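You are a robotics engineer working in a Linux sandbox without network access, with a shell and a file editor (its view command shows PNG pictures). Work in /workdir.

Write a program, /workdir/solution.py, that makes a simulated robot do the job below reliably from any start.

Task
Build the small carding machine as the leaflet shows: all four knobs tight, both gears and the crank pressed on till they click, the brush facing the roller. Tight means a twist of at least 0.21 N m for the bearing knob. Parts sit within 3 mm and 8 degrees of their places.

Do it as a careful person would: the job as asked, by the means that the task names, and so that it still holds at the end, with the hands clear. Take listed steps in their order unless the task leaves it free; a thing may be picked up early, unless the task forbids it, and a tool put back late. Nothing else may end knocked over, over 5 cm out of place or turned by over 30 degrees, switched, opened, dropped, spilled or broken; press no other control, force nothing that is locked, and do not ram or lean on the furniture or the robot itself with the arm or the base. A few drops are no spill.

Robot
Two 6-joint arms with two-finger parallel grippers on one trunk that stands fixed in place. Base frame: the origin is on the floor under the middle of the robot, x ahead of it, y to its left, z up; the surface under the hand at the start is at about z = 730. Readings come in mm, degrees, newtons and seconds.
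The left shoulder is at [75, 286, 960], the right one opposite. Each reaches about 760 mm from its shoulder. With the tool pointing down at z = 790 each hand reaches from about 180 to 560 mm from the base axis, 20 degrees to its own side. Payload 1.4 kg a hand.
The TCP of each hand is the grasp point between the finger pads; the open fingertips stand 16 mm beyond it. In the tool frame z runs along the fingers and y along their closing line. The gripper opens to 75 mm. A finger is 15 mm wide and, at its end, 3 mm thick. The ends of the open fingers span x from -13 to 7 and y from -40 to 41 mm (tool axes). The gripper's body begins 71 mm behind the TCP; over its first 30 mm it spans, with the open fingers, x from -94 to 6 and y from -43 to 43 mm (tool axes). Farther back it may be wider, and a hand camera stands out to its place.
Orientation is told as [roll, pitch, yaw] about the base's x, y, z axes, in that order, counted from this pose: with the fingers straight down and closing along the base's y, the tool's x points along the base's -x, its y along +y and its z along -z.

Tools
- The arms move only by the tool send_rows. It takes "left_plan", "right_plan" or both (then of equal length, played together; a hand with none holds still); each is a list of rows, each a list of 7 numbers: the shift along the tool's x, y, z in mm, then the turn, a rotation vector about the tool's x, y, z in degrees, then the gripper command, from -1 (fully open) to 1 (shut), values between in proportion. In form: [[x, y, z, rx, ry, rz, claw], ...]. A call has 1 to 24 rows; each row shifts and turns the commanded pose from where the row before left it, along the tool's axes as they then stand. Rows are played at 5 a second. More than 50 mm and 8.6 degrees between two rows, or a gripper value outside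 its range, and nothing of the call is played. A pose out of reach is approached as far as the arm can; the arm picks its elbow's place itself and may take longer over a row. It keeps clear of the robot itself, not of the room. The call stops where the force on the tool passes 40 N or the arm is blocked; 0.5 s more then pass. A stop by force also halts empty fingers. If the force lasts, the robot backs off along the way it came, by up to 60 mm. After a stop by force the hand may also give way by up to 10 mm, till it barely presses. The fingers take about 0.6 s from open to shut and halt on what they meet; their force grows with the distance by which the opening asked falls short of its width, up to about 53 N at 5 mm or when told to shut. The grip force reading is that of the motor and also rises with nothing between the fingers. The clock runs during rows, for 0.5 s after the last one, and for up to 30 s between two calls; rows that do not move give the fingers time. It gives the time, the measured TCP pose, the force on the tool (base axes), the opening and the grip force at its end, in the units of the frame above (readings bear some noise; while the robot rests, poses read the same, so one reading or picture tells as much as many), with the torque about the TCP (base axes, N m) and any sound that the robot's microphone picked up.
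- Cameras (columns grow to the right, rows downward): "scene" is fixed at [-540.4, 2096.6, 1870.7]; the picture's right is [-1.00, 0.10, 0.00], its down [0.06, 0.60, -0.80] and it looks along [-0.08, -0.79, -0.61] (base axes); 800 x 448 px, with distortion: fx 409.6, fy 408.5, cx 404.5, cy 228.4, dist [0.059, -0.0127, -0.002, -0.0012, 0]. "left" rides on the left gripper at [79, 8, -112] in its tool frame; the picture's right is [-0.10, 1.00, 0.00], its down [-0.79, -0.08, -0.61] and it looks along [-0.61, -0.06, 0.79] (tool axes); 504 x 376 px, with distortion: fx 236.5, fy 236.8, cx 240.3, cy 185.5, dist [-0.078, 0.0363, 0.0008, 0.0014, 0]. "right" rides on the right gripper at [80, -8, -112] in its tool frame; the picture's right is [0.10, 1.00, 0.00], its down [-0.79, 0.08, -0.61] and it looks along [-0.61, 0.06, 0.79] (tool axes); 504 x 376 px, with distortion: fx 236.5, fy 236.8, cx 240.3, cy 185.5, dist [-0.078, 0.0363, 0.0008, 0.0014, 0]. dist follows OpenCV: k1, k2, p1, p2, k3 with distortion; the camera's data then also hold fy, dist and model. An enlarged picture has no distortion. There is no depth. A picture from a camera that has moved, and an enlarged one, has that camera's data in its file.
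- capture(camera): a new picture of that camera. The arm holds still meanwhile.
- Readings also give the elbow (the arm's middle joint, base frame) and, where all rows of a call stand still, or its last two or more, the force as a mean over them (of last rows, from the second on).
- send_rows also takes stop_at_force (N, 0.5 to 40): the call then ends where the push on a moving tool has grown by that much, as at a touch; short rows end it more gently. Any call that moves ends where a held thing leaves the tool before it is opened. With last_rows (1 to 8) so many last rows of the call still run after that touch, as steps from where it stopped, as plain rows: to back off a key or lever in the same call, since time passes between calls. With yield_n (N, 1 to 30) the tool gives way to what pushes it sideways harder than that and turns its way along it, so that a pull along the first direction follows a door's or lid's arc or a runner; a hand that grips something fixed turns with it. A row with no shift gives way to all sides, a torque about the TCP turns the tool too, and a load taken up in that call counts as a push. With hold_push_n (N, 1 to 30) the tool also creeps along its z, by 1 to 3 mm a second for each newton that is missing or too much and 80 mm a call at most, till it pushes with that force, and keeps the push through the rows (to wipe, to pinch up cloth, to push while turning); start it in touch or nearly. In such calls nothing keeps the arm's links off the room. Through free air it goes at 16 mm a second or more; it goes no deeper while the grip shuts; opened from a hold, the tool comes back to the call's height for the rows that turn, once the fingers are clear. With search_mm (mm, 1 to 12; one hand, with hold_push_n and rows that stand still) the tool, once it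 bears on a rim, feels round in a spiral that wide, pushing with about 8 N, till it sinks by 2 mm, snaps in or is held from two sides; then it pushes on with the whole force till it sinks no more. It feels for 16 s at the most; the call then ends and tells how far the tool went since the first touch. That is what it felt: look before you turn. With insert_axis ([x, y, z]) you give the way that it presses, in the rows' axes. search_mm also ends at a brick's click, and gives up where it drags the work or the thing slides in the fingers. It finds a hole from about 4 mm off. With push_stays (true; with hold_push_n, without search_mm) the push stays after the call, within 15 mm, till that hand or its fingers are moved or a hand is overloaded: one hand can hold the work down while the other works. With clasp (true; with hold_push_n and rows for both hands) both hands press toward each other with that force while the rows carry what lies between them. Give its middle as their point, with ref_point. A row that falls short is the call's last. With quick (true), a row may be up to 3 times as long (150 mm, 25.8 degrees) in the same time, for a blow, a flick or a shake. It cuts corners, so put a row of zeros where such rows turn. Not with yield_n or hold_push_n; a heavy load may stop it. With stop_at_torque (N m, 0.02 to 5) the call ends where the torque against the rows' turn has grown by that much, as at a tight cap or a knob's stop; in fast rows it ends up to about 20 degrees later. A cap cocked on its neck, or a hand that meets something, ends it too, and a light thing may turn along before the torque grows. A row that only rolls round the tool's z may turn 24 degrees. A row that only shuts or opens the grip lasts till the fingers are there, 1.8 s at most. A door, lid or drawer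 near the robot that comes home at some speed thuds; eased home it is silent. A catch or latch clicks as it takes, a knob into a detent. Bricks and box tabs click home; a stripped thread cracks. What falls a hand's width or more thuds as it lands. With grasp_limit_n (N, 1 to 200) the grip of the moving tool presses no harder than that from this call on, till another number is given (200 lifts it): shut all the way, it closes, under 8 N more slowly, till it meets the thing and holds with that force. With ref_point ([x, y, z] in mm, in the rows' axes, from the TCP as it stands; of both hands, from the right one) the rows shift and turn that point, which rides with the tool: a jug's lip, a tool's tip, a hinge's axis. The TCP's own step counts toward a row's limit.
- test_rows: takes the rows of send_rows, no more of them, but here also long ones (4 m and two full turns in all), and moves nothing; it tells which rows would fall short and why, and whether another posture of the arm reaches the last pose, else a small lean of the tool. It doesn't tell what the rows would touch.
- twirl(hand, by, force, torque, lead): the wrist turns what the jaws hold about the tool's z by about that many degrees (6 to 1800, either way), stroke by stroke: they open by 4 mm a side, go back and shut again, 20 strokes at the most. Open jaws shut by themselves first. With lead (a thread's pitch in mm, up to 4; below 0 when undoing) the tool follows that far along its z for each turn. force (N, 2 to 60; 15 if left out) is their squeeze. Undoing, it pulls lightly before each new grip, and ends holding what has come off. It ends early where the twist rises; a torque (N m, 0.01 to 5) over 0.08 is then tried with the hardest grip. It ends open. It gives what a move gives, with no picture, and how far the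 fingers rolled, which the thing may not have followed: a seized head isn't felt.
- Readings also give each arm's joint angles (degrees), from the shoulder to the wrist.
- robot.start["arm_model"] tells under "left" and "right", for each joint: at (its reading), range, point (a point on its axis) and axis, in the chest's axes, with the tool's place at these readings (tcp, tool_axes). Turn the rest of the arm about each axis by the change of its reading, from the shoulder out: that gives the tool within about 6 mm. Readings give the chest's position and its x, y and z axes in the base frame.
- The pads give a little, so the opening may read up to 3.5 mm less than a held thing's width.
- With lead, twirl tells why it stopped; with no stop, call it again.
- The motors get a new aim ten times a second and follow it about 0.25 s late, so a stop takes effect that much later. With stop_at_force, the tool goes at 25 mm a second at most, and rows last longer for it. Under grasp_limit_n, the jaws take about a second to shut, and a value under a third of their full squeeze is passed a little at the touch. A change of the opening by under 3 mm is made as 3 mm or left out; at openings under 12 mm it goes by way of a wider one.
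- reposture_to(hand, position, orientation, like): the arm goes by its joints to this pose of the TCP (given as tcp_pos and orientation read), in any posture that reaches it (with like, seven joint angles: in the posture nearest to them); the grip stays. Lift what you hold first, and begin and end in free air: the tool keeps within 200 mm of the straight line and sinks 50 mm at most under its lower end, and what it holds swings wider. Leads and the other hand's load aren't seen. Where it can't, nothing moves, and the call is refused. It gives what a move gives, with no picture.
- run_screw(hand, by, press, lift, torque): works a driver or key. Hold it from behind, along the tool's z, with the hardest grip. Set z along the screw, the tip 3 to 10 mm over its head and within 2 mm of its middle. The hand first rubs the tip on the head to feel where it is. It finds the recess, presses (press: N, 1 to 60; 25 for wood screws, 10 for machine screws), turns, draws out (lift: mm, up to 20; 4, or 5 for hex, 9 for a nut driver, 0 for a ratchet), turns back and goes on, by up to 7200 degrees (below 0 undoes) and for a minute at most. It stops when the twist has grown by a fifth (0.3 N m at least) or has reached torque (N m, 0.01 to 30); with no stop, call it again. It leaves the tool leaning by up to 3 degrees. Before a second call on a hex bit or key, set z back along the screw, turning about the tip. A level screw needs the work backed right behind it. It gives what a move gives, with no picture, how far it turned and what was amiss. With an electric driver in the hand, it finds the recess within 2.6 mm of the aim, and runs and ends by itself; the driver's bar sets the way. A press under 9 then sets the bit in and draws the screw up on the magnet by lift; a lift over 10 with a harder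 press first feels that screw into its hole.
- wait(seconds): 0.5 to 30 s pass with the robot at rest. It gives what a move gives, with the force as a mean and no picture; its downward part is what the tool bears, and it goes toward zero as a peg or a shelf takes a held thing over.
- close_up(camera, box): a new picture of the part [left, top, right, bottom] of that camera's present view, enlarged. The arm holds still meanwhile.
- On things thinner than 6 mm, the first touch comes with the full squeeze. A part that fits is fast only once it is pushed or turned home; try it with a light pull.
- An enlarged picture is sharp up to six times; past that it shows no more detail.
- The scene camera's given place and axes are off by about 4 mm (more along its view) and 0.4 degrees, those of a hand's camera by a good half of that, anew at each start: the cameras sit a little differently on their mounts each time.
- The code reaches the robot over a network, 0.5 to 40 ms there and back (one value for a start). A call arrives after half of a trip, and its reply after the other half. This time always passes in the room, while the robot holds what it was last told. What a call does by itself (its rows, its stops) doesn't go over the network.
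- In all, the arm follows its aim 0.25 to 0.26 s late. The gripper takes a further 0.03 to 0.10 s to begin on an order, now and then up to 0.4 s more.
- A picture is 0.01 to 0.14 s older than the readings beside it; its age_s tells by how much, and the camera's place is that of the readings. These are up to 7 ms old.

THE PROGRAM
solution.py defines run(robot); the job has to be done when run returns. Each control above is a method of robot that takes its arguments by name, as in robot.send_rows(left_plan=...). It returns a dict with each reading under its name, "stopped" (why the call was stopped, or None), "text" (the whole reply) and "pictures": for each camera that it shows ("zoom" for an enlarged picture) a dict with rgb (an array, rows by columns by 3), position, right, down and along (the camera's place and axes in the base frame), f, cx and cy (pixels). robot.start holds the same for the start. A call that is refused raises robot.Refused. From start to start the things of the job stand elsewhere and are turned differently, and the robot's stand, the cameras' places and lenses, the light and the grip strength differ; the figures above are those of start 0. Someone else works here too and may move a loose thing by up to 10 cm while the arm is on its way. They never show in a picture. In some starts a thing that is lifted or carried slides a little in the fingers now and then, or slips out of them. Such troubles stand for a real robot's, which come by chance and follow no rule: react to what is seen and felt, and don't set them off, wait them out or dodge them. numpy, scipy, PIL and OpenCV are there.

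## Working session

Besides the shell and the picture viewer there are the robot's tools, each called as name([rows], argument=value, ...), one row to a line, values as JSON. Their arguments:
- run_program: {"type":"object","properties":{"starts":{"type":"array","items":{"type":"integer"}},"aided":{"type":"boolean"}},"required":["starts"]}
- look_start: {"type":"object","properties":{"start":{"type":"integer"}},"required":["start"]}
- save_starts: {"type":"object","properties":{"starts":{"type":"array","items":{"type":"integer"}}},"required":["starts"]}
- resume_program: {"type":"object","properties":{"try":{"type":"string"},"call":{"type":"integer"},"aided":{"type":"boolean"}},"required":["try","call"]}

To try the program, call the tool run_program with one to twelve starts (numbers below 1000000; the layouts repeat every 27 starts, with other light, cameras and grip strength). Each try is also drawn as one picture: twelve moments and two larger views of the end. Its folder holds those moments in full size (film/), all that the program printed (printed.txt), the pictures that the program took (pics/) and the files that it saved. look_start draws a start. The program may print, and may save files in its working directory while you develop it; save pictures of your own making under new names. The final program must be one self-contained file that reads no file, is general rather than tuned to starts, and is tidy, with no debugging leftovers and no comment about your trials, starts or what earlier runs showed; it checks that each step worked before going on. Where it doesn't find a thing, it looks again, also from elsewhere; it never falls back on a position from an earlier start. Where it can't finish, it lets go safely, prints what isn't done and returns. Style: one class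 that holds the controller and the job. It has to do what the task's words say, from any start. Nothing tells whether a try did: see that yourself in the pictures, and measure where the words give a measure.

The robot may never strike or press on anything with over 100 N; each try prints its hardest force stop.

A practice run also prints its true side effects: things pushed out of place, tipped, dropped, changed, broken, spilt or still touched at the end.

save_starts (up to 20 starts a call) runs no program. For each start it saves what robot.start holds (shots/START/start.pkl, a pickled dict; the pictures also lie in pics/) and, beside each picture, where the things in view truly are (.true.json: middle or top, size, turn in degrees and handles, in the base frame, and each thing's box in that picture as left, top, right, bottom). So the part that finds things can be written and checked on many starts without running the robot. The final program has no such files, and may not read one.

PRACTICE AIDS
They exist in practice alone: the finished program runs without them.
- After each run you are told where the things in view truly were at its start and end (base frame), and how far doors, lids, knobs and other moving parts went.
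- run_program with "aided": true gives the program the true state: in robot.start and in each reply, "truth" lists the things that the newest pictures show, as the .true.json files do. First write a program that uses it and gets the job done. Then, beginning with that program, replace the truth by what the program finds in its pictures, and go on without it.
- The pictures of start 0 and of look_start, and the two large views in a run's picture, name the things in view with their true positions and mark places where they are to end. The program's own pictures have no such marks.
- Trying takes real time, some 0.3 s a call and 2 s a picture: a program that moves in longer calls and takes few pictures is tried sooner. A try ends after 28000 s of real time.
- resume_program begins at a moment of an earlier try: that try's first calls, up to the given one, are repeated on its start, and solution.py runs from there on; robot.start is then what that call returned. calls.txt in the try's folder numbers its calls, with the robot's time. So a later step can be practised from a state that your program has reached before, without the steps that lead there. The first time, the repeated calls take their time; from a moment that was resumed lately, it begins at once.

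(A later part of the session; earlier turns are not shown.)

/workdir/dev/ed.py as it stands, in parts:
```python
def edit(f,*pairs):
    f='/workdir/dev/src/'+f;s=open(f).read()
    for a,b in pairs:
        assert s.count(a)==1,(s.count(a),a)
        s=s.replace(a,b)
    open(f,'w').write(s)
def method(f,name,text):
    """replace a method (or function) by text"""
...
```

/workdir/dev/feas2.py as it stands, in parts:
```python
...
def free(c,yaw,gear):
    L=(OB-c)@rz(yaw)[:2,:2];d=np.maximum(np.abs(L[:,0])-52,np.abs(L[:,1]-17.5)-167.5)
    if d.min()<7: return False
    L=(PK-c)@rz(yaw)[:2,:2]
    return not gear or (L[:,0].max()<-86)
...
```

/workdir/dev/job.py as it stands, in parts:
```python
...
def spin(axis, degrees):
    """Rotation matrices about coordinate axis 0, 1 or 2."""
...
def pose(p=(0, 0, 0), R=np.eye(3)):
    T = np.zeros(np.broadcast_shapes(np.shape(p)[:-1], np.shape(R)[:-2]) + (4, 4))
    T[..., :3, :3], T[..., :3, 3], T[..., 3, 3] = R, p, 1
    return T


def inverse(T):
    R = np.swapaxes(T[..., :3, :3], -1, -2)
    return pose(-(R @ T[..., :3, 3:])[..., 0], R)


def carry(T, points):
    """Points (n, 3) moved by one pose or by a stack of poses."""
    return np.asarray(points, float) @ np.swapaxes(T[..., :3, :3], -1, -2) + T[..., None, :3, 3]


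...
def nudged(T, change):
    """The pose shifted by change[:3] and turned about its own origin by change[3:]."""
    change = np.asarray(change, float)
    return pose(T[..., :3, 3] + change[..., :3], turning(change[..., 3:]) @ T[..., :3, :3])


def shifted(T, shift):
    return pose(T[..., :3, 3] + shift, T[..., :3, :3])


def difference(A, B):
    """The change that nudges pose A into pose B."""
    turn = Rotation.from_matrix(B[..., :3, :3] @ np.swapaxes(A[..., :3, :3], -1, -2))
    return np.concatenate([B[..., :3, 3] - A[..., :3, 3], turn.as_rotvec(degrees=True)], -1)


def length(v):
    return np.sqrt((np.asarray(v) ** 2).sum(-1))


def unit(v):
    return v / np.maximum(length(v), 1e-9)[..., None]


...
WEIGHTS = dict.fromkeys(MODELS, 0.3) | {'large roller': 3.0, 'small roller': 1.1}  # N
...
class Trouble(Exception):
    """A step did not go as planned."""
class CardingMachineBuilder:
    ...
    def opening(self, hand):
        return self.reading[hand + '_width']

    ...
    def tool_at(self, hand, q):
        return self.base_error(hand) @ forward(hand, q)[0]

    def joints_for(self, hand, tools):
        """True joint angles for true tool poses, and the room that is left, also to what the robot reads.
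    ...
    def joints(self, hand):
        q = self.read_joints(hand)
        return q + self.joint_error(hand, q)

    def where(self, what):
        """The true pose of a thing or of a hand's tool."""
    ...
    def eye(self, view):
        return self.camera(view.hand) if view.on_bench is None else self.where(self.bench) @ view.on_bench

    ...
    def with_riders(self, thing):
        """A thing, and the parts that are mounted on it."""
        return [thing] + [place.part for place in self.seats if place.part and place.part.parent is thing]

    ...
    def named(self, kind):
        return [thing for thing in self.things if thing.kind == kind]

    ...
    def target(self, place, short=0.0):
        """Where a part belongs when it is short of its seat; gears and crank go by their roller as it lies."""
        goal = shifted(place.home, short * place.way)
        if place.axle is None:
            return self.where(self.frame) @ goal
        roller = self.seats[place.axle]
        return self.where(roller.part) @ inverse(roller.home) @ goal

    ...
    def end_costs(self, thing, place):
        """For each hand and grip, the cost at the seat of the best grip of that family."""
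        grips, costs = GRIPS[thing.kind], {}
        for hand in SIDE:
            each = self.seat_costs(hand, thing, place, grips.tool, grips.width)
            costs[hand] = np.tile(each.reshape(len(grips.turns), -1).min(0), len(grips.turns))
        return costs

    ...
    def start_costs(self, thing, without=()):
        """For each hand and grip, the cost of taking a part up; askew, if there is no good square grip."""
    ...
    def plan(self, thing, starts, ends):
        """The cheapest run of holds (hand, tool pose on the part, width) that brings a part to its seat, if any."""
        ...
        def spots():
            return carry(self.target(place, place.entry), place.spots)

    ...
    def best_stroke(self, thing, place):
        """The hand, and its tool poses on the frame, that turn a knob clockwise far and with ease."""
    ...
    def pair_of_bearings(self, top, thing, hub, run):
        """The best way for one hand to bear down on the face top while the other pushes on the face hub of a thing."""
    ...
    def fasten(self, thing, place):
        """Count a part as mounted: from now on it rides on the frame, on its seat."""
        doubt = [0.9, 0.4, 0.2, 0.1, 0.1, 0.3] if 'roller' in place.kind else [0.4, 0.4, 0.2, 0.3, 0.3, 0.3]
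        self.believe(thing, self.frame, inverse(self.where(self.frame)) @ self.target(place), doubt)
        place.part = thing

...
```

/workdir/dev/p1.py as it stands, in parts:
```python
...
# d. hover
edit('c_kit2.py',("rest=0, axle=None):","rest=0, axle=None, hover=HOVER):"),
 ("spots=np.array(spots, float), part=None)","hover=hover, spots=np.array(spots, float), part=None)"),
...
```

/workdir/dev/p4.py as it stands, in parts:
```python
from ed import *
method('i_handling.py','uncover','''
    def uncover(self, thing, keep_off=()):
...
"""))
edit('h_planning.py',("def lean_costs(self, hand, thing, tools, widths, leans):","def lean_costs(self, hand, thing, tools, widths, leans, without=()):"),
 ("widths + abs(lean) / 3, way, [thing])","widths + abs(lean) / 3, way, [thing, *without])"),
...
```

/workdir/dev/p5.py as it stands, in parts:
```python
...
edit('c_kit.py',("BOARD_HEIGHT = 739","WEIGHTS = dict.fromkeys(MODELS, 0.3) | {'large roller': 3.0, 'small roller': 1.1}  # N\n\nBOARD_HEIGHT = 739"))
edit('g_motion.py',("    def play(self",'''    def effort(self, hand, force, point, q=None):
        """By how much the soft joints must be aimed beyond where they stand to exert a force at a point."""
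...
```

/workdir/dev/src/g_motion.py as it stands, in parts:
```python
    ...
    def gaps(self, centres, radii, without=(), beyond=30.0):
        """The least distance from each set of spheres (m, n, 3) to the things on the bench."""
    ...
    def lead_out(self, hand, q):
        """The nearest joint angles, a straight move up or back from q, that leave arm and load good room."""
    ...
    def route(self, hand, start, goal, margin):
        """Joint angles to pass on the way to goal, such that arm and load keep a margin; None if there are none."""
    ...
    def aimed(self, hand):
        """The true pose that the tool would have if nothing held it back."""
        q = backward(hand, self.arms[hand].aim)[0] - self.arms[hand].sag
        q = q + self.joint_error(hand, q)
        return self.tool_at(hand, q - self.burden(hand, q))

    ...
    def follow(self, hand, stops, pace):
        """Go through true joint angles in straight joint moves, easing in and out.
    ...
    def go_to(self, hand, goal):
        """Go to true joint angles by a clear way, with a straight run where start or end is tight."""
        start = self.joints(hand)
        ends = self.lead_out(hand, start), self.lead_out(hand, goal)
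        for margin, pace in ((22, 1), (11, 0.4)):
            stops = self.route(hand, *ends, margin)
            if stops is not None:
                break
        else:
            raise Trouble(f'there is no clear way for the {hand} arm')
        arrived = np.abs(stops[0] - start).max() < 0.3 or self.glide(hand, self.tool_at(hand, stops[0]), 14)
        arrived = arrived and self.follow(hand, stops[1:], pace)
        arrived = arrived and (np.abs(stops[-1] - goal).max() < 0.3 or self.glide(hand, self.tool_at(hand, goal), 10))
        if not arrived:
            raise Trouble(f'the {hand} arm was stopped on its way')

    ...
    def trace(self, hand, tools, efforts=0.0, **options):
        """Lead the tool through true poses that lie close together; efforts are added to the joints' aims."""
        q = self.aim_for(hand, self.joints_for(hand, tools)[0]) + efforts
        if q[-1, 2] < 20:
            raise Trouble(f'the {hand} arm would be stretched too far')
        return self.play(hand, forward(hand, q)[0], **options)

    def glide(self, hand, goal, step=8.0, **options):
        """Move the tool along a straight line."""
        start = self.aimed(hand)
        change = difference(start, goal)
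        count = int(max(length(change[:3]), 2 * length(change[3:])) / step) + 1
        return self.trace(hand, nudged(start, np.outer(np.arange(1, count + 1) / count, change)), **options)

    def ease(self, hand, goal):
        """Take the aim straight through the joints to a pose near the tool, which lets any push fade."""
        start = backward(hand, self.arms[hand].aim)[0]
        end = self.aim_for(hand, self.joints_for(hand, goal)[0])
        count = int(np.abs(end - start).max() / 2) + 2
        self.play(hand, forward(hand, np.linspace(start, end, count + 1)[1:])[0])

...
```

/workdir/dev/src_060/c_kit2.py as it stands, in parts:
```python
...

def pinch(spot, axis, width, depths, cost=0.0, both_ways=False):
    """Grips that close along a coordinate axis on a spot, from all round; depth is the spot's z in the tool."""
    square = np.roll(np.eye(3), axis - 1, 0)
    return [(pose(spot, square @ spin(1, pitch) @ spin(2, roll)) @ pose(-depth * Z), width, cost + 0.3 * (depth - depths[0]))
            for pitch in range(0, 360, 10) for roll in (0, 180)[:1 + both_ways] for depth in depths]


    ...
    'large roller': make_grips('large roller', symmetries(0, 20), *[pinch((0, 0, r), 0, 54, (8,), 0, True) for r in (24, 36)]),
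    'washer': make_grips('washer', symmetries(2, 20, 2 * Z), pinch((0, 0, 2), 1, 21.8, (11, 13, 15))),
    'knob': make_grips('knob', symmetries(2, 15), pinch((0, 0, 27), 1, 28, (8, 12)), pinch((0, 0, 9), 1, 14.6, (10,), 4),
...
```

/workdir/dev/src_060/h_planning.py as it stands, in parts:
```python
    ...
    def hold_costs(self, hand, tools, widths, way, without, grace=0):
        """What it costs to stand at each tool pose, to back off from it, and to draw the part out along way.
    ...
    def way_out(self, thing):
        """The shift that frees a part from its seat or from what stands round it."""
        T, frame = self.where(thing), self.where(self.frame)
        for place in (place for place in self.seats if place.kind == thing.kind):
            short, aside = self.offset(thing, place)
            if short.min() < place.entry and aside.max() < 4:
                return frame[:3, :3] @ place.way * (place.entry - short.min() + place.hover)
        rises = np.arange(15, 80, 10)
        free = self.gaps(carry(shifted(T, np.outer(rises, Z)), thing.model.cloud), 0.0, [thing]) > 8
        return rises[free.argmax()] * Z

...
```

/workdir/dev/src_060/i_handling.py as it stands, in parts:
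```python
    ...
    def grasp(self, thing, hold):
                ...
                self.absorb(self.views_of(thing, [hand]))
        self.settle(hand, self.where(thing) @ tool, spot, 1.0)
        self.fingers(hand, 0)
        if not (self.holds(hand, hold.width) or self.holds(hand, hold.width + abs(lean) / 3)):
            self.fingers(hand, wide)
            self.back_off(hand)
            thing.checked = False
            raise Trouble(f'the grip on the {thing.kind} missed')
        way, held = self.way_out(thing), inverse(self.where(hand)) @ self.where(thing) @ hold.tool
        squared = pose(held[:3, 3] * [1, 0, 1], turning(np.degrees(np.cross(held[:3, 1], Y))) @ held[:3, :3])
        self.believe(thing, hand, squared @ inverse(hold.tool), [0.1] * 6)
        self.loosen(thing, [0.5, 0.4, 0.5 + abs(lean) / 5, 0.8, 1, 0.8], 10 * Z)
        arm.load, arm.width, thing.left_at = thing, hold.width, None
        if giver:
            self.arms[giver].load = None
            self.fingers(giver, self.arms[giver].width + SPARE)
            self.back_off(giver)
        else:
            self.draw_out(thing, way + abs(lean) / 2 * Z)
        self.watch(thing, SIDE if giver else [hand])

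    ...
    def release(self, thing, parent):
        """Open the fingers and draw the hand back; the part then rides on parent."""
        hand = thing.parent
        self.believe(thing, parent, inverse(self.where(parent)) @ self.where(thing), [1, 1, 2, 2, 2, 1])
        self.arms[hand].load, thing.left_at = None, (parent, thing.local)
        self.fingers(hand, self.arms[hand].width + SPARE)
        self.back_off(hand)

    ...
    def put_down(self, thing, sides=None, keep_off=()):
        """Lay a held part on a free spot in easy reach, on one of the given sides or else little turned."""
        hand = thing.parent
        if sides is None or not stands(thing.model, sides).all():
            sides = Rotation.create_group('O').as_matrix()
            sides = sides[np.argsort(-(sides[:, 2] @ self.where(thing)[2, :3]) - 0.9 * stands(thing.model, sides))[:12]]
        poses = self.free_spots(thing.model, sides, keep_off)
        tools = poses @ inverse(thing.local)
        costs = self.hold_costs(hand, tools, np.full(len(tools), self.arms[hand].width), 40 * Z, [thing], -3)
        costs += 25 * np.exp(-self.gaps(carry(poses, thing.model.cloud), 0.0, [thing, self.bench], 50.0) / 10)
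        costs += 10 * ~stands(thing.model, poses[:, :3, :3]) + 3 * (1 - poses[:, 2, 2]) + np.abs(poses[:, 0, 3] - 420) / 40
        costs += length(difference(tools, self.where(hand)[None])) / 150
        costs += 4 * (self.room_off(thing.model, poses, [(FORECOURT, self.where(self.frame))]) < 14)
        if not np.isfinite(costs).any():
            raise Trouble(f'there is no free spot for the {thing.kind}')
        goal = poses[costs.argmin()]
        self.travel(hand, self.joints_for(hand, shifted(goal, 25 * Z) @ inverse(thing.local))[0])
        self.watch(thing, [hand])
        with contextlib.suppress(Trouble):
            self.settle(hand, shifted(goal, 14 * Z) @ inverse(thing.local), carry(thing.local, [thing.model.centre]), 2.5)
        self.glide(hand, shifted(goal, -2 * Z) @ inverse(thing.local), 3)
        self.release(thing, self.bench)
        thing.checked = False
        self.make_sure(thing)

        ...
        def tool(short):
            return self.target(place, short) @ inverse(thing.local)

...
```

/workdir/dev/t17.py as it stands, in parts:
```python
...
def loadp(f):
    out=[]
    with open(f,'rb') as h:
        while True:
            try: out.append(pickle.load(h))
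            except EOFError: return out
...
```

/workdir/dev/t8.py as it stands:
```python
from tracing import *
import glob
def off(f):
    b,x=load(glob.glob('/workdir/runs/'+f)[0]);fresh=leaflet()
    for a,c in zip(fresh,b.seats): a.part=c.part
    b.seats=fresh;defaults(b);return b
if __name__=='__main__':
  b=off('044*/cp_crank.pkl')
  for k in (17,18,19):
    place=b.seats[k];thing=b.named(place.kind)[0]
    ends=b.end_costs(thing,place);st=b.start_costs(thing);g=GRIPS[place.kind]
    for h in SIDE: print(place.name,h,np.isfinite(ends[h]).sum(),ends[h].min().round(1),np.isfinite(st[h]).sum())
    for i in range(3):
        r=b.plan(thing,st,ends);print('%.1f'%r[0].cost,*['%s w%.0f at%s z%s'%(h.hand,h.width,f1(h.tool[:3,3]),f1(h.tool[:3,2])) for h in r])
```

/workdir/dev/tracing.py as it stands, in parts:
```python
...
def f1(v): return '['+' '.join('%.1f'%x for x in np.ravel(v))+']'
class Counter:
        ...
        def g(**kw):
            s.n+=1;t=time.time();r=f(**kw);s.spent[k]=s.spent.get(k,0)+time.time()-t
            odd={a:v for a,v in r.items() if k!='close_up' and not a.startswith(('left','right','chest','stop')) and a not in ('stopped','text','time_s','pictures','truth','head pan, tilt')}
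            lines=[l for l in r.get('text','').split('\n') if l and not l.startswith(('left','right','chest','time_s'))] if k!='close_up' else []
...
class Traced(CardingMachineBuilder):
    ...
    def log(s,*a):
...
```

```bash
cd /workdir/dev; export PYTHONPATH=/workdir/dev:$PYTHONPATH; cat > /tmp/w3.py <<'EOF'
from t8 import *
import os
seen=set()
for f in sorted(glob.glob('/workdir/runs/060_start*/cp_large_roller.pkl'))+sorted(glob.glob('/workdir/runs/059_start*/cp_large_roller.pkl')):
    s=int(f.split('start')[1].split('/')[0])
    if s%27 in seen: continue
    seen.add(s%27)
    b=off(f[14:]);place=b.seats[3];thing=b.named('large roller')[0];g=GRIPS['large roller']
    ends=b.end_costs(thing,place);out=[]
    for lift in (15,35,65):
        b.way_out=lambda t:lift*Z
        st=b.start_costs(thing);r=b.plan(thing,st,ends)
        if r:
            k=np.abs(g.tool-r[0].tool).sum((1,2)).argmin()
            out.append('%d: %.1f/%.1f n%d z%s'%(lift,r[0].cost,st[r[0].hand][k],len(r),f1((b.where(thing)@r[0].tool)[:3,2])))
        else: out.append('%d: none %.1f'%(lift,st['left'].min()))
    print(s%27,f1(b.where(thing)[:3,3]),*out,sep=' | ',flush=True)
EOF
time python3 /tmp/w3.py
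```

```text
19 | [578.9 429.2 798.5] | 15: 28.2/9.3 n3 z[-0.0 0.8 -0.6] | 35: 6.0/5.1 n1 z[-0.0 0.3 -0.9] | 65: 6.3/5.3 n1 z[-0.0 0.5 -0.9]
20 | [635.0 266.0 799.2] | 15: 14.1/12.6 n1 z[-0.0 -0.6 -0.8] | 35: 14.3/13.0 n1 z[-0.0 -0.3 -0.9] | 65: 14.6/13.3 n1 z[-0.0 -0.3 -0.9]
24 | [577.5 283.2 799.3] | 15: 6.2/5.0 n1 z[-0.0 -0.2 -1.0] | 35: 6.4/5.1 n1 z[0.0 -0.3 -0.9] | 65: 7.1/5.9 n1 z[0.0 -0.3 -0.9]
0 | [622.6 249.9 799.0] | 15: 10.6/9.3 n1 z[0.0 -0.6 -0.8] | 35: 10.8/9.5 n1 z[0.0 -0.6 -0.8] | 65: 11.3/9.9 n1 z[0.0 -0.9 -0.5]
2 | [628.1 239.2 797.5] | 15: 11.0/9.6 n1 z[0.0 -0.6 -0.8] | 35: 11.4/10.1 n1 z[0.0 -0.6 -0.8] | 65: 12.0/10.2 n1 z[0.0 -0.9 -0.5]
5 | [596.7 302.6 798.6] | 15: 6.3/5.1 n1 z[-0.0 0.0 -1.0] | 35: 6.6/5.4 n1 z[-0.0 0.0 -1.0] | 65: 8.5/7.3 n1 z[-0.0 0.0 -1.0]
6 | [521.8 372.8 801.1] | 15: 1.6/0.6 n1 z[-0.0 -0.0 -1.0] | 35: 1.6/0.6 n1 z[-0.0 -0.0 -1.0] | 65: 1.7/0.6 n1 z[-0.0 0.2 -1.0]
8 | [619.5 229.2 798.9] | 15: 10.9/9.4 n1 z[0.0 -0.6 -0.8] | 35: 11.1/9.7 n1 z[0.0 -0.6 -0.8] | 65: 11.7/10.1 n1 z[0.0 -0.9 -0.5]
12 | [522.2 361.8 800.3] | 15: 1.6/0.6 n1 z[-0.0 -0.0 -1.0] | 35: 1.6/0.6 n1 z[-0.0 -0.0 -1.0] | 65: 1.7/0.7 n1 z[0.0 0.2 -1.0]
13 | [568.4 335.8 798.1] | 15: 9.1/7.6 n1 z[-0.0 -0.0 -1.0] | 35: 9.9/8.5 n1 z[-0.0 -0.0 -1.0] | 65: 6.3/5.1 n1 z[-0.0 -0.0 -1.0]
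16 | [474.7 237.6 798.8] | 15: 1.5/0.4 n1 z[-0.0 -0.2 -1.0] | 35: 1.6/0.5 n1 z[-0.0 -0.2 -1.0] | 65: 1.7/0.5 n1 z[-0.0 -0.2 -1.0]
18 | [667.4 392.1 800.0] | 15: 17.6/16.1 n1 z[-0.0 0.5 -0.9] | 35: 21.3/19.8 n1 z[-0.0 0.5 -0.9] | 65: 38.5/19.2 n3 z[-0.0 0.6 -0.8]
3 | [475.5 272.1 799.6] | 15: 1.4/0.4 n1 z[-0.0 -0.0 -1.0] | 35: 1.4/0.4 n1 z[-0.0 -0.0 -1.0] | 65: 1.5/0.5 n1 z[-0.0 -0.2 -1.0]
23 | [479.8 217.1 798.6] | 15: 1.7/0.5 n1 z[-0.0 -0.2 -1.0] | 35: 1.7/0.5 n1 z[-0.0 -0.2 -1.0] | 65: 1.8/0.5 n1 z[-0.0 -0.3 -0.9]
25 | [492.2 322.3 797.3] | 15: 1.6/0.5 n1 z[-0.0 0.2 -1.0] | 35: 1.6/0.5 n1 z[-0.0 0.2 -1.0] | 65: 1.7/0.6 n1 z[-0.0 -0.2 -1.0]
26 | [481.4 382.6 796.7] | 15: 1.3/0.5 n1 z[-0.0 0.2 -1.0] | 35: 1.3/0.5 n1 z[-0.0 0.2 -1.0] | 65: 1.4/0.4 n1 z[-0.0 -0.0 -1.0]
real	0m29.309s
user	0m28.741s
sys	0m0.643s
```

```bash
cd /workdir/dev; export PYTHONPATH=/workdir/dev:$PYTHONPATH; cat > /tmp/w4.py <<'EOF'
from t8 import *
from t17 import loadp
import collections
D=collections.defaultdict(list)
for f in sorted(glob.glob('/workdir/runs/059_start*/plays.pkl')+glob.glob('/workdir/runs/060_start*/plays.pkl')):
    for p in loadp(f):
        if p['ok'] and len(p['aims']):
            D[tuple(p['stack'][1:4:2])].append((length(difference(p['aims'][-1],p['pose'])[:3]),f[14:26],p['n']))
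for k,v in D.items():
    v.sort(reverse=True);a=np.array([x[0] for x in v])
    if len(a)>30: print(k,len(a),np.percentile(a,[50,90,99]).round(),[(round(x[0]),x[1][4:],x[2]) for x in v[:4]])
EOF
time python3 /tmp/w4.py
```

```text
('follow', 'rest') 665 [2. 4. 7.] [(20, 'start66/', 1099), (11, 'start101', 345), (11, 'start54/', 1302), (8, 'start66/', 1071)]
('follow', 'travel') 2839 [ 2.  5. 16.] [(41, 'start99/', 262), (39, 'start89/', 308), (38, 'start66/', 742), (35, 'start81/', 353)]
('fingers', 'grasp') 587 [2. 4. 6.] [(9, 'start89/', 596), (8, 'start89/', 671), (7, 'start54/', 1742), (7, 'start105', 691)]
('trace', 'go_to') 2580 [ 3.  6. 23.] [(89, 'start101', 342), (80, 'start83/', 306), (41, 'start74/', 260), (39, 'start81/', 354)]
('trace', 'settle') 7600 [ 2.  6. 30.] [(60, 'start66/', 1081), (55, 'start66/', 1058), (54, 'start66/', 1057), (52, 'start66/', 1082)]
('fingers', 'f') 1532 [ 2.  5. 14.] [(22, 'start89/', 332), (19, 'start105', 324), (18, 'start54/', 321), (18, 'start81/', 385)]
('trace', 'draw_out') 468 [ 6. 11. 39.] [(51, 'start99/', 259), (41, 'start89/', 305), (40, 'start54/', 294), (40, 'start83/', 304)]
('trace', 'put_down') 49 [ 3.  7. 18.] [(23, 'start101', 355), (13, 'start83/', 733), (12, 'start54/', 1762), (11, 'start74/', 544)]
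('trace', 'back_off') 722 [4. 6. 7.] [(8, 'start74/', 1069), (8, 'start74/', 1293), (8, 'start79/', 345), (7, 'start59/', 651)]
('fingers', 'drag') 149 [2. 4. 5.] [(5, 'start72/', 589), (5, 'start72/', 607), (5, 'start72/', 538), (5, 'start74/', 1075)]
('trace', 'drag') 202 [34. 53. 79.] [(91, 'start86/', 563), (83, 'start59/', 586), (79, 'start105', 545), (78, 'start94/', 577)]
('drag', 'stage') 146 [3. 5. 8.] [(9, 'start86/', 564), (8, 'start59/', 587), (8, 'start94/', 578), (8, 'start101', 547)]
('follow', 'post_watcher') 419 [3. 5. 7.] [(8, 'start87/', 1307), (7, 'start83/', 179), (7, 'start89/', 649), (7, 'start100', 1465)]
('trace', 'engage') 595 [ 3.  9. 29.] [(35, 'start81/', 381), (34, 'start56/', 260), (33, 'start54/', 317), (33, 'start89/', 328)]
('trace', 'stir') 262 [ 5. 10. 31.] [(41, 'start81/', 380), (32, 'start99/', 290), (31, 'start59/', 373), (31, 'start59/', 371)]
('trace', 'set_on') 413 [ 3.  7. 31.] [(36, 'start81/', 384), (35, 'start56/', 263), (34, 'start54/', 320), (33, 'start89/', 331)]
('trace', 'ready') 250 [4. 6. 8.] [(9, 'start74/', 1297), (9, 'start89/', 595), (8, 'start54/', 1013), (8, 'start89/', 670)]
('fingers', 'screw') 94 [3. 6. 8.] [(9, 'start74/', 1298), (8, 'start54/', 1014), (8, 'start86/', 889), (7, 'start87/', 784)]
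('trace', 'f') 2586 [3. 5. 7.] [(19, 'start66/', 792), (14, 'start66/', 791), (10, 'start54/', 1071), (10, 'start66/', 877)]
('trace', 'screw') 79 [5. 7. 8.] [(8, 'start74/', 1388), (8, 'start54/', 964), (8, 'start66/', 892), (8, 'start105', 838)]
('fingers', 'press') 108 [2. 4. 6.] [(7, 'start56/', 1450), (6, 'start105', 1253), (6, 'start94/', 1266), (6, 'start94/', 1203)]
('follow', 'press') 108 [2. 5. 6.] [(7, 'start54/', 1545), (6, 'start83/', 1286), (6, 'start89/', 1294), (6, 'start56/', 1357)]
('trace', 'press') 54 [2. 4. 5.] [(5, 'start54/', 1493), (5, 'start56/', 1366), (4, 'start100', 1292), (4, 'start83/', 1359)]
('press', 'fit_part') 108 [4. 5. 7.] [(7, 'start83/', 1440), (7, 'start100', 1355), (7, 'start94/', 1284), (6, 'start100', 1294)]
real	0m2.415s
user	0m2.469s
sys	0m0.105s
```

```bash
cd /workdir/dev; cat src/i_screwing.py src/i_tpress.py; grep -n "def " tracing.py
```

```text
    # ------------------------------------------------------------ screwing

    def best_stroke(self, thing, place):
        """The hand, and its tool poses on the frame, that turn a knob clockwise far and with ease."""
        grips, frame, options = GRIPS['knob'], self.where(self.frame), []
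        tools = place.home @ grips.tool[grips.cost == 0].reshape(len(grips.turns), -1, 4, 4)
        for hand in SIDE:
            q, room = self.joints_for(hand, frame @ shifted(tools, np.outer([-2, 7, 35], Z)[:, None, None]))
            room = np.minimum(room[:2].min(0), room[2] + 3)
            free = room > 12
            for level in q[:2]:
                if free.any():
                    free[free] = self.clearance(hand, level[free], KNOB_OPENING, [thing], beyond=9) > 4
            each = np.where(free, strain(np.maximum(room, 12)), np.inf) + tools[..., 2, 2] + self.dislike(frame @ tools) / 2
            worst = np.maximum.accumulate([np.roll(each, k, 0) for k in range(16)])[2:]
            costs = worst + 24 / np.arange(2, 16)[:, None, None]
            steps, turn, grip = np.unravel_index(costs.argmin(), costs.shape)
            options.append((costs.min(), hand, tools[turn, grip], 15 * (steps + 2)))
        cost, hand, first, sweep = min(options, key=lambda option: option[0])
        if np.isinf(cost):
            raise Trouble(f'no room to turn the {place.name}')
        turns = pose(R=spin(2, -np.linspace(0, sweep, 2 * sweep // 15 + 1)))
        return hand, place.home @ turns @ inverse(place.home) @ first, sweep

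    def knob_height(self, thing, place, hand):
        """Measure how far a knob on its stud still is from its seat."""
        self.believe(thing, self.frame, shifted(place.home, self.offset(thing, place)[0] * Z), [0.2, 0.2, 1.5, 0.5, 0.5, 0.1])
        self.absorb(self.views_of(thing, [hand]))
        if thing.support < LIKELY:
            thing.checked = False
            raise Trouble(f'the {place.name} is not seen on its stud')
        return self.offset(thing, place)[0][0]

    def screw(self, thing, place):
        """Run a knob down its stud, stroke by stroke, till it takes the twist."""
        hand, stroke, sweep = self.best_stroke(thing, place)
        height, spot = self.offset(thing, place)[0][0], [8 * Z]

        def tools(above=0):
            return self.where(self.frame) @ shifted(stroke, (height - 1.5 + above) * Z)

        self.rest(OTHER[hand])
        self.ready(hand, KNOB_OPENING)
        self.travel(hand, self.joints_for(hand, tools(30)[0])[0])
        for above in (26, 22):
            height = self.knob_height(thing, place, hand)
            self.settle(hand, tools(above)[0], spot, 2)
        for count in range(int(2 * 360 * place.rest / PITCH / sweep) + 5):
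            if count % 4 == 1:
                height = self.knob_height(thing, place, hand)
            self.settle(hand, tools()[0], spot, 2.5, 0 * Z)
            turn, head = tools()[1:], self.where(thing)[:3, 3] + 27 * Z
            efforts = self.effort(hand, -FEEL * Z, head, self.joints_for(hand, turn)[0])
            if self.trace(hand, turn, np.r_[efforts[:-1], np.zeros((1, 6))], opening=0, stop_at_torque=TWIST):
                height = max(height - PITCH * sweep / 360, 0)
                thing.local = shifted(place.home, height * Z)
            else:
                resisted = 'torque' in (self.reading['stopped'] or '') and self.holds(hand, 28)
                self.fingers(hand, KNOB_OPENING)
                height = self.knob_height(thing, place, hand)
                if resisted and height < 0.8:
                    self.glide(hand, shifted(self.where(hand), 25 * Z))
                    return
            reached = length(difference(tools(), self.aimed(hand)[None])).argmin()
            self.trace(hand, tools()[np.r_[reached:0:-2, 0]], opening=KNOB_OPENING, quick=True)
        raise Trouble(f'the {place.name} does not get tight')



    # ------------------------------------------------------------ pressing

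    def bearings(self, hand, face, force, run=0.0, moving=()):
        """Tool poses on a face (z outward) whose fingertips bear on it either side of its middle, with their costs.

        The face gives way by run, and the things in moving go with it.
        """
        around, tilt = grid(np.arange(0, 360, 15), np.arange(-45, 46, 15))
        tips = np.c_[-6 * np.sign(tilt), 0 * tilt, 16 + 0 * tilt]
        tools = pose(R=spin(2, around) @ spin(1, 180 + tilt)) @ pose(-tips)
        near, way, widths = face @ pose(7 * Z) @ tools, face[:3, 2], np.full(len(tools), STRADDLE - SPARE)
        costs = np.maximum(self.hold_costs(hand, near, widths, 7 * way, ()),
                           self.hold_costs(hand, shifted(near, -(run + 3) * way), widths, 10 * way, moving))
        options = []
        for k in np.flatnonzero(np.isfinite(costs)):
            q = self.joints_for(hand, near[k])[0]
            effort = self.effort(hand, -force * way, face[:3, 3], q)
            room = slack(self.as_read(hand, q) + effort)
            if room > 3:
                shapes = self.arm_shape(hand, q, STRADDLE), self.read_shape(hand, q, STRADDLE, effort)
                cost = costs[k] + np.abs(effort).max() / 1.5 + 40 / room
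                options.append(SimpleNamespace(hand=hand, tool=tools[k], tip=tips[k], cost=cost, shapes=shapes))
        return sorted(options, key=lambda option: option.cost)[:30]

    def pair_of_bearings(self, top, thing, hub, run):
        """The best way for one hand to bear down on the face top while the other pushes on the face hub of a thing."""
        options = []
        for hand in SIDE:
            pushes = self.bearings(OTHER[hand], hub, PUSHES[0], run, [thing])
            for down, push in itertools.product(self.bearings(hand, top, HOLD_DOWN), pushes):
                true, seeming = (self.arms_gap(a[0][None], a[1], *b)[0] for a, b in zip(down.shapes, push.shapes))
                if true > 28:
                    options.append((down.cost + push.cost + max(25 - seeming, 0) / 2, down, push))
        if not options:
            raise Trouble('there is no room for both hands to press')
        return min(options, key=lambda option: option[0])[1:]

    def bear(self, bearing, face, newtons):
        """The poses to command for a hand to push on a face, with one force for each row."""
        q = self.joints_for(bearing.hand, face @ bearing.tool)[0]
        efforts = np.outer(newtons, self.effort(bearing.hand, -face[:3, 2], face[:3, 3]))
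        return forward(bearing.hand, self.aim_for(bearing.hand, q) + efforts)[0]

    def press(self, thing, place):
        """Push a part along its axle till it clicks, while the other hand holds the frame down by the nearest knob."""
        short = self.offset(thing, place)[0][0]
        knob = min((other for other in self.seats if other.kind == 'knob'),
                   key=lambda other: length(other.home[:3, 3] - place.home[:3, 3]))

        def top():
            return self.where(knob.part) @ pose(33 * Z)

        def hub(out=short):
            return self.target(place, out) @ pose(-place.spots[0], spin(1, -90))

        down, push = self.pair_of_bearings(top(), thing, hub(), short)
        self.rest(push.hand)
        for bearing, face in ((down, top), (push, hub)):
            self.ready(bearing.hand, STRADDLE)
            self.go_to(bearing.hand, self.joints_for(bearing.hand, face() @ pose(14 * Z) @ bearing.tool)[0])
            self.absorb(self.views_of(thing, [bearing.hand]))
        for bearing, face in ((down, top), (push, hub)):
            self.settle(bearing.hand, face() @ bearing.tool, [bearing.tip], 1.2, face()[:3, 2], (6, 3))
        try:
            for force in PUSHES:
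                self.glide(push.hand, hub(2) @ push.tool, 3)
                holding = np.interp(range(24), (-1, 5, 17, 23), (0, HOLD_DOWN, HOLD_DOWN, 0))
                pushing = np.interp(range(24), (4, 11, 12, 19), (0, force, force, 0))
                self.send({down.hand: self.bear(down, top(), holding), push.hand: self.bear(push, hub(2), pushing)})
                if self.clicked:
                    return
            raise Trouble(f'the {place.name} does not click')
        finally:
            for bearing, face in ((push, hub), (down, top)):
                self.ease(bearing.hand, face() @ pose(14 * Z) @ bearing.tool)
            self.loosen(self.frame, BUDGE)
4:def f1(v): return '['+' '.join('%.1f'%x for x in np.ravel(v))+']'
6:    def __init__(s,r): s.r=r;s.n=0;s.spent={};s.t0=time.time();s.start=r.start;s.Refused=r.Refused
7:    def __getattr__(s,k):
9:        def g(**kw):
19:    def log(s,*a):
21:    def absorb(s,views):
31:    def knob_height(s,*a):
33:    def best_stroke(s,*a):
35:    def play(s,hand,aims,opening=None,again=True,**o):
46:    def settle(s,hand,goal,spots,tol,way=Z,lead=()):
48:    def stir(s,hand,goal,way,radius,p,f):
50:    def plan(s,thing,starts,ends):
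52:    def fingers(s,hand,o):
54:    def offset(s,thing,place):
58:    def find(s,thing,views,near=None):
60:    def truth(s,hand,thing,words,at=None,size=25):
63:        def cu(**k): got['r']=sv(**k);return got['r']
69:    def send(s,runs,**o):
73:    def follow(s,hand,stops,pace):
77:    def best_guise(s,thing,trial,views):
81:    def try_pose(s,*a):
85:    def draw_out(s,thing,way):
87:    def mistrust(s,hand):
89:    def stud_grip(s,stud,way):
91:    def trace(s,hand,tools,efforts=0.0,**o):
95:    def fit_part(s,place):
97:    def checkpoint(s,name):
99:def wrap(name):
100:    def f(s,*a,**k):
116:def defaults(b):
119:def begin(robot,cp=None):
```

```bash
cd /workdir/dev; export PYTHONPATH=/workdir/dev:$PYTHONPATH; cp -r src src_060 2>/dev/null; sed -n 85,87p tracing.py; sed -n 99,125p tracing.py; cat > /tmp/e1.py <<'EOF'
from ed import *
edit('h_planning.py',("free = self.gaps(carry(shifted(T, np.outer(rises, Z)), thing.model.cloud), 0.0, [thing]) > 8\n        return rises[free.argmax()] * Z",
 "gaps = self.gaps(carry(shifted(T, np.outer(rises, Z)), thing.model.cloud), 0.0, [thing])\n        return rises[(gaps > 7.5 + 2 * WEIGHTS[thing.kind]).argmax()] * Z"))
edit('i_handling.py',
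("        way, held = self.way_out(thing), inverse(self.where(hand)) @ self.where(thing) @ hold.tool\n",
 "        way, lay = self.way_out(thing), self.where(thing)\n        held = inverse(self.where(hand)) @ lay @ hold.tool\n"),
("            self.draw_out(thing, way + abs(lean) / 2 * Z)\n","            self.draw_out(thing, lay, way + abs(lean) / 3 * Z)\n"),
("        costs = self.hold_costs(hand, tools, np.full(len(tools), self.arms[hand].width), 40 * Z, [thing], -3)\n",
 """        for grace in (-3, 0, 3):
            costs = self.hold_costs(hand, tools, np.full(len(tools), self.arms[hand].width), 40 * Z, [thing], grace)
            if np.isfinite(costs).any():
                break
        else:
            raise Trouble(f'there is no free spot for the {thing.kind}')
"""),
("""        if not np.isfinite(costs).any():
            raise Trouble(f'there is no free spot for the {thing.kind}')
        goal""","        goal"))
method('i_handling.py','draw_out','''
    def draw_out(self, thing, lay, way):
        """Shift a part that was just gripped along way. If it does not come, it is put back.

        Where the grip has tilted it, its lower half is first swung back to where it lay.
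        """
        hand, cloud = thing.parent, thing.model.cloud
        start, heights = self.where(hand), carry(lay, cloud)[:, 2]
        lower = cloud[heights <= heights.mean()]
        swing = (carry(lay, lower) - carry(self.where(thing), lower)).mean(0) * [1, 1, 0]
        shares = np.linspace(0, 1, int(length(way) / 5) + 2)[1:, None]
        self.trace(hand, shifted(start, shares * way + np.minimum(3 * shares, 1) * swing))
        if (shifted(start, way) - self.where(hand))[:3, 3] @ unit(way) > 18 + 4 * WEIGHTS[thing.kind]:
            self.glide(hand, start, 5)
            self.release(thing, self.bench)
            thing.checked = False
            raise Trouble(f'the {thing.kind} is stuck')
''')
method('g_motion.py','go_to','''
    def get_clear(self, hand):
        """Draw a hand out of a tight place in a straight line, and make sure that it has come."""
        start = self.joints(hand)
        clear = self.lead_out(hand, start)
        if np.abs(clear - start).max() > 0.3:
            moved = self.glide(hand, self.tool_at(hand, clear), 14)
            if not moved or length((self.aimed(hand) - self.where(hand))[:3, 3]) > 35:
                self.ease(hand, self.where(hand))
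                raise Trouble(f'the {hand} hand does not come clear')
        return clear

    def go_to(self, hand, goal):
        """Go to true joint angles by a clear way, with a straight run where start or end is tight."""
        ends = self.get_clear(hand), self.lead_out(hand, goal)
        for margin, pace in ((22, 1), (11, 0.4)):
            stops = self.route(hand, *ends, margin)
            if stops is not None:
                break
        else:
            raise Trouble(f'there is no clear way for the {hand} arm')
        arrived = self.follow(hand, stops[1:], pace)
        if not (arrived and (np.abs(stops[-1] - goal).max() < 0.3 or self.glide(hand, self.tool_at(hand, goal), 10))):
            raise Trouble(f'the {hand} arm was stopped on its way')
''')
edit('g_motion.py',("""        start = self.joints(hand)
        clear = self.lead_out(hand, start)
        if np.abs(clear - start).max() > 0.3:
            self.glide(hand, self.tool_at(hand, clear), 14)
        before = self.opening(hand)""","""        self.get_clear(hand)
        before = self.opening(hand)"""))
edit('c_kit2.py',
('''def pinch(spot, axis, width, depths, cost=0.0, both_ways=False):
    """Grips that close along a coordinate axis on a spot, from all round; depth is the spot's z in the tool."""
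    square = np.roll(np.eye(3), axis - 1, 0)
    return [(pose(spot, square @ spin(1, pitch) @ spin(2, roll)) @ pose(-depth * Z), width, cost + 0.3 * (depth - depths[0]))
''','''def pinch(spot, axis, width, depths, cost=0.0, both_ways=False, aside=0):
    """Grips that close along a coordinate axis on a spot, from all round; it lies at x = aside, z = depth in the tool."""
    square = np.roll(np.eye(3), axis - 1, 0)
    return [(pose(spot, square @ spin(1, pitch) @ spin(2, roll)) @ pose([-aside, 0, -depth]), width,
             cost + 0.3 * (depth - depths[0]))
'''),
("pinch((0, 0, 2), 1, 21.8, (11, 13, 15))),","pinch((0, 0, 2), 1, 21.8, (11, 13, 15)),\n                         *[pinch((0, 0, 2), 1, 21.8, (15.5,), 7, aside=x) for x in (-6, 6)]),"))
EOF
python3 /tmp/e1.py; python3 - <<'EOF'
s=open('/workdir/dev/tracing.py').read()
i=s.index('    def draw_out');j=s.index('    def mistrust')
s=s[:i]+'''    def draw_out(s,thing,lay,way):
        h=thing.parent;a=s.where(h);super().draw_out(thing,lay,way);s.log('drawn out',thing.kind,'by',f1((s.where(h)-a)[:3,3]),'tilt %.0f'%length(difference(lay,s.where(thing))[3:]),'lag %.1f'%((shifted(a,way)-s.where(h))[:3,3]@unit(way)))
'''+s[j:]
open('/workdir/dev/tracing.py','w').write(s)
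EOF
python3 build.py; sed -n 548,600p ../runs/060_start99/log.txt | grep -v "CHECKPOINT\|real \|fingers" | sed -E 's/ cam (\[[^]]*\] ?)+//; s/  +\|/ |/g' | cut -c1-150 | head -12; grep -n "frame at\|stud grip\|stud_grip" ../runs/060_start99/log.txt | cut -c1-150
```

```text
    def draw_out(s,thing,way):
        h=thing.parent;g=shifted(s.where(h),way);super().draw_out(thing,way);s.log('drawn out',thing.kind,'lag %.1f'%((g-s.where(h))[:3,3]@unit(way)))
    def mistrust(s,hand):
def wrap(name):
    def f(s,*a,**k):
        d=[x.name if hasattr(x,'name') else x.kind if hasattr(x,'kind') else x for x in a if isinstance(x,str) or hasattr(x,'kind')]
        for x in a:
            if hasattr(x,'slot'): s.focus=x
        s.log('>',name,*d);s.depth+=1
        try:
            r=getattr(CardingMachineBuilder,name)(s,*a,**k)
            if name=='find_frame': s.log('frame at',f1(difference(FRAME_HOME,s.frame.local)))
            return r
        except Trouble as e:
            if not getattr(e,'told',0): s.log('TROUBLE',e);e.told=1;s.troubles=getattr(s,'troubles',0)+1;save(s,'cp_t%d.pkl'%s.troubles,n=s.robot.n);s.log('CHECKPOINT t%d'%s.troubles)
            raise
        finally: s.depth-=1
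    setattr(Traced,name,f)
for n in 'find_frame check clear_away move_frame mount put_down inspect survey grasp hand_over engage release review screw press drag recover relocate'.split():
    if hasattr(CardingMachineBuilder,n): wrap(n)
def defaults(b):
    b.__dict__.setdefault('whim',np.zeros(3))
    for t in b.things: t.__dict__.setdefault('margin',0.0);t.__dict__.setdefault('parallax',0.0)
def begin(robot,cp=None):
    r=Counter(robot)
    if not cp: return Traced(r)
    b,x=load(cp,r,Traced);r.n=x.n;b.depth=0
    fresh=leaflet()
    for a,c in zip(fresh,b.seats): a.part=c.part
    b.seats=fresh;b.clicked=False;defaults(b)
 664   918  offset short [-82.8] entry 17 aside [246.8]
 664   918  offset short [-82.9] entry 17 aside [258.0]
 664   918  offset short [-82.9] entry 17 aside [258.0]
 664   918  offset short [-82.9] entry 17 aside [258.0]
 664   918  > recover
 666   932   > find_frame
 668   934    look#136 l| frame 0.92/300 | washer 0.67/26 [-0.0 -0.0 0.0 -0.0 -0.0 -0.0]
 670   938    look#137 r| frame 0.87/329 | washer 0.63/19 [-0.0 0.0 -0.0 -0.0 -0.0 0.0]
 670   938    frame at [-27.0 11.4 -0.0 -0.1 -0.3 3.8]
 670   938  offset short [-82.9] entry 17 aside [246.8]
 670   938  offset short [-83.0] entry 17 aside [258.0]
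 670   938  offset short [-83.0] entry 17 aside [258.0]
68:  62   129   frame at [-57.3 1.4 -0.7 0.1 -0.3 22.8]
83:  81   158   frame at [-48.9 3.3 -0.5 0.0 -0.4 25.6]
97:  99   182   frame at [-55.8 1.7 -0.3 0.1 -0.4 28.5]
113: 118   210   frame at [-52.8 2.5 -0.2 0.1 -0.4 29.5]
422: 524   696   frame at [-62.5 -3.4 -0.1 0.1 -0.3 25.9]
436: 543   727   frame at [-20.4 13.9 -0.0 0.0 -0.3 8.5]
451: 562   755   frame at [-30.0 10.3 -0.0 -0.0 -0.3 5.1]
466: 581   785   frame at [-27.0 11.5 -0.0 -0.1 -0.3 3.8]
546: 664   918    frame at [-27.0 11.4 -0.0 -0.1 -0.3 3.8]
557: 670   938    frame at [-27.0 11.4 -0.0 -0.1 -0.3 3.8]
568: 676   958    frame at [-27.0 11.3 -0.0 -0.1 -0.3 3.8]
579: 682   978    frame at [-27.0 11.4 -0.1 -0.1 -0.3 3.8]
590: 688   998    frame at [-26.9 11.3 -0.1 -0.1 -0.3 3.8]
```

```bash
cd /workdir/dev; export PYTHONPATH=/workdir/dev:$PYTHONPATH; cat > /tmp/w5.py <<'EOF'
from t8 import *
import sys
b=off('060_start99/cp_far_right_washer.pkl')
print(f1(b.where(b.bench)[:3,3]),f1(difference(pose(b.where(b.bench)[:3,3]),b.where(b.bench))))
def fill(k):
    for p in b.seats[:k]:
        if p.part is None:
            t=[t for t in b.named(p.kind) if not any(t is o.part for o in b.seats)][0];b.fasten(t,p)
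import copy
def test(k,off_):
    b.frame.local=nudged(FRAME_HOME,[off_[0],off_[1],0,0,0,off_[2]])
    p=b.seats[k];t=[t for t in b.named(p.kind) if not any(t is o.part for o in b.seats)][0]
    e=b.end_costs(t,p);g=GRIPS[p.kind]
    out='/'.join('%.0f'%(g.cost+e[h]).min() for h in SIDE)
    if p.kind=='knob':
        try:
            h,tools,sw=CardingMachineBuilder.best_stroke(b,t,p);out+=' %s%d r%.0f'%(h[0],sw,b.joints_for(h,b.where(b.frame)@tools)[1].min())
        except Trouble: out+=' none'
    return out
offs=[(-28,0,0),(-40,0,-6),(-42,10,-12),(-55,0,-8),(-55,10,-14),(-70,0,-4)]
print(offs)
for k in range(9,20):
    fill(k);print(b.seats[k].name.ljust(18),*[test(k,o).ljust(16) for o in offs],flush=True)
EOF
time python3 /tmp/w5.py
```

```text
[583.2 134.3 740.5] [0.0 0.0 0.0 -0.0 0.0 1.3]
[(-28, 0, 0), (-40, 0, -6), (-42, 10, -12), (-55, 0, -8), (-55, 10, -14), (-70, 0, -4)]
far right washer   inf/8            12/5             11/3             11/3             11/3             11/4            
near right washer  11/3             4/3              4/2              4/2              4/2              4/2             
far left knob      1/inf l90 r34    1/inf l60 r62    1/inf l75 r37    1/inf l60 r68    1/inf l75 r40    1/inf l75 r44   
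far right knob     2/2 r45 r30      1/1 r60 r39      1/1 r75 r32      1/1 r75 r38      1/1 r75 r40      1/1 r75 r34     
near left knob     1/7 l105 r54     1/10 l105 r46    1/inf l105 r44   1/5 l120 r46     1/inf l90 r58    1/2 l105 r61    
near right knob    1/1 r90 r27      1/1 r75 r62      1/1 l90 r71      1/1 l105 r53     1/1 l120 r40     1/1 l105 r42    
large gear         inf/inf          inf/inf          inf/inf          inf/inf          inf/11           4/8             
small gear         3/1              2/1              3/1              2/1              inf/3            3/1             
crank              2/2              2/2              inf/inf          2/2              inf/inf          2/2             
pick               1/inf            1/inf            1/inf            1/inf            1/inf            1/inf           
brush              inf/inf          inf/11           inf/4            inf/5            20/3             inf/25          
real	0m9.058s
user	0m8.931s
sys	0m0.243s
```

```bash
cd /workdir/dev; export PYTHONPATH=/workdir/dev:$PYTHONPATH; cat > /tmp/w6.py <<'EOF'
exec(open('/tmp/w5.py').read().split('offs=')[0])
fill(15)
def load_gap(k):
    p=b.seats[k];t=[t for t in b.named(p.kind) if not any(t is o.part for o in b.seats)][0]
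    return b.gaps(carry(b.target(p,p.entry+p.hover)[None],t.model.cloud),0.0,[t]+b.with_riders(b.frame))[0]
for k in (15,19):
  fill(k);print(b.seats[k].name)
  for dx in (-40,-50):
    for dy in (-25,0,25):
        print(dx,dy,*['%d:%s g%.0f'%(tu,test(k,(dx,dy,tu)),load_gap(k)) for tu in (-25,-20,-15,-10,0,10,20,25)],sep=' | ',flush=True)
EOF
time python3 /tmp/w6.py
```

```text
[583.2 134.3 740.5] [0.0 0.0 0.0 -0.0 0.0 1.3]
large gear
-40 | -25 | -25:inf/3 g19 | -20:inf/4 g19 | -15:inf/5 g19 | -10:inf/7 g18 | 0:4/inf g14 | 10:1/inf g3 | 20:1/inf g-8 | 25:1/inf g-5
-40 | 0 | -25:inf/6 g16 | -20:inf/7 g15 | -15:inf/9 g14 | -10:inf/inf g14 | 0:7/inf g14 | 10:1/inf g8 | 20:1/inf g-2 | 25:1/inf g-5
-40 | 25 | -25:inf/24 g22 | -20:inf/inf g17 | -15:inf/inf g14 | -10:inf/inf g13 | 0:inf/inf g13 | 10:1/inf g11 | 20:1/inf g6 | 25:1/inf g4
-50 | -25 | -25:inf/3 g10 | -20:inf/3 g10 | -15:inf/3 g9 | -10:inf/4 g8 | 0:2/inf g4 | 10:1/inf g-6 | 20:1/inf g-8 | 25:1/inf g-8
-50 | 0 | -25:inf/4 g7 | -20:inf/4 g6 | -15:inf/8 g5 | -10:inf/8 g4 | 0:4/inf g4 | 10:2/inf g-2 | 20:1/inf g-8 | 25:1/inf g-8
-50 | 25 | -25:inf/7 g18 | -20:inf/9 g12 | -15:inf/19 g7 | -10:inf/inf g5 | 0:4/inf g3 | 10:1/inf g1 | 20:1/inf g-1 | 25:1/inf g-4
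brush
-40 | -25 | -25:inf/3 g30 | -20:inf/3 g30 | -15:inf/3 g30 | -10:inf/6 g30 | 0:inf/inf g30 | 10:inf/inf g30 | 20:inf/inf g30 | 25:inf/inf g30
-40 | 0 | -25:6/3 g30 | -20:inf/3 g30 | -15:inf/4 g30 | -10:inf/4 g30 | 0:inf/inf g30 | 10:inf/inf g30 | 20:inf/inf g30 | 25:inf/inf g30
-40 | 25 | -25:4/3 g30 | -20:6/3 g30 | -15:inf/3 g30 | -10:inf/4 g30 | 0:inf/inf g30 | 10:inf/inf g30 | 20:inf/inf g30 | 25:inf/inf g30
-50 | -25 | -25:8/3 g30 | -20:inf/3 g30 | -15:inf/3 g30 | -10:inf/4 g30 | 0:inf/inf g30 | 10:inf/inf g30 | 20:inf/inf g30 | 25:inf/inf g30
-50 | 0 | -25:5/3 g30 | -20:7/3 g30 | -15:inf/3 g30 | -10:inf/4 g30 | 0:inf/inf g30 | 10:inf/inf g30 | 20:inf/inf g30 | 25:inf/inf g30
-50 | 25 | -25:4/3 g30 | -20:5/3 g30 | -15:7/3 g30 | -10:inf/4 g30 | 0:inf/inf g30 | 10:inf/inf g30 | 20:inf/inf g30 | 25:inf/inf g30
real	0m4.906s
user	0m4.934s
sys	0m0.119s
```

```bash
cd /workdir/dev; export PYTHONPATH=/workdir/dev:$PYTHONPATH; cat > /tmp/w7.py <<'EOF'
exec(open('/tmp/w5.py').read().split('offs=')[0])
offs=[(-42,0,-15),(-42,12,-15),(-42,-12,-15),(-36,0,-15),(-46,0,-11),(-40,0,-19),(-42,0,3)]
print(offs)
for k in (7,): b.seats[7].part.parent=b.bench;b.seats[7].part.local=pose([-130,-90,8]);b.seats[7].part=None
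def presscost(k):
    place=b.seats[k];thing=place.part;short=place.rest
    knob = min((o for o in b.seats if o.kind == 'knob'), key=lambda o: length(o.home[:3, 3] - place.home[:3, 3]))
    keep=thing.local;thing.local=shifted(keep,short*place.way)
    try:
        d,p=b.pair_of_bearings(b.where(knob.part) @ pose(33 * Z),thing,b.target(place,short) @ pose(-place.spots[0], spin(1, -90)),short)
        r='%s%.0f+%.0f'%(d.hand[0],d.cost,p.cost)
    except Trouble: r='none'
    thing.local=keep
    return r
for k in (7,*range(9,20)):
    fill(k);print(b.seats[k].name.ljust(18),*[test(k,o).ljust(16) for o in offs],flush=True)
    if b.seats[k].axle:
        fill(k+1);out=[]
        for o in offs:
            b.frame.local=nudged(FRAME_HOME,[o[0],o[1],0,0,0,o[2]]);out.append(presscost(k).ljust(16))
        print('  press'.ljust(18),*out)
EOF
time python3 /tmp/w7.py
```

```text
[583.2 134.3 740.5] [0.0 0.0 0.0 -0.0 0.0 1.3]
[(-42, 0, -15), (-42, 12, -15), (-42, -12, -15), (-36, 0, -15), (-46, 0, -11), (-40, 0, -19), (-42, 0, 3)]
far left washer    11/inf           11/inf           11/inf           11/inf           11/inf           11/inf           4/inf           
far right washer   11/3             11/3             11/2             11/2             11/3             11/3             inf/8           
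near right washer  4/2              4/2              4/2              4/2              4/2              4/1              10/4            
far left knob      1/inf l75 r31    1/inf l75 r35    1/inf l75 r27    1/inf l75 r26    1/inf l75 r46    1/inf l60 r47    1/inf l75 r50   
far right knob     1/1 r75 r36      1/1 r75 r28      1/1 r75 r43      1/1 r75 r31      1/1 r75 r42      1/1 r90 r30      2/2 r45 r38     
near left knob     1/inf l105 r44   1/inf l105 r45   1/inf l105 r39   1/inf l105 r38   1/inf l105 r43   1/inf l90 r45    1/3 l120 r47    
near right knob    1/1 l90 r77      1/1 l105 r39     1/1 r90 r61      1/1 l90 r71      1/1 l105 r40     1/1 l105 r51     1/1 r75 r48     
large gear         inf/8            inf/20           inf/6            inf/17           inf/10           inf/7            2/inf           
  press            l12+19           l12+14           l12+15           l13+22           l11+17           l13+17           none            
small gear         2/1              inf/10           2/1              2/1              2/1              2/2              3/1             
  press            r16+18           r16+19           r15+18           r16+18           r15+16           r16+19           r18+12          
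crank              inf/inf          inf/inf          2/6              inf/inf          2/5              inf/inf          2/2             
  press            r16+17           r16+17           r15+17           r16+17           r15+16           r16+18           r18+11          
pick               1/inf            1/inf            1/inf            1/inf            1/inf            1/inf            1/inf           
brush              inf/4            inf/4            inf/3            inf/4            inf/4            inf/3            inf/inf         
real	0m16.156s
user	0m15.768s
sys	0m0.378s
```

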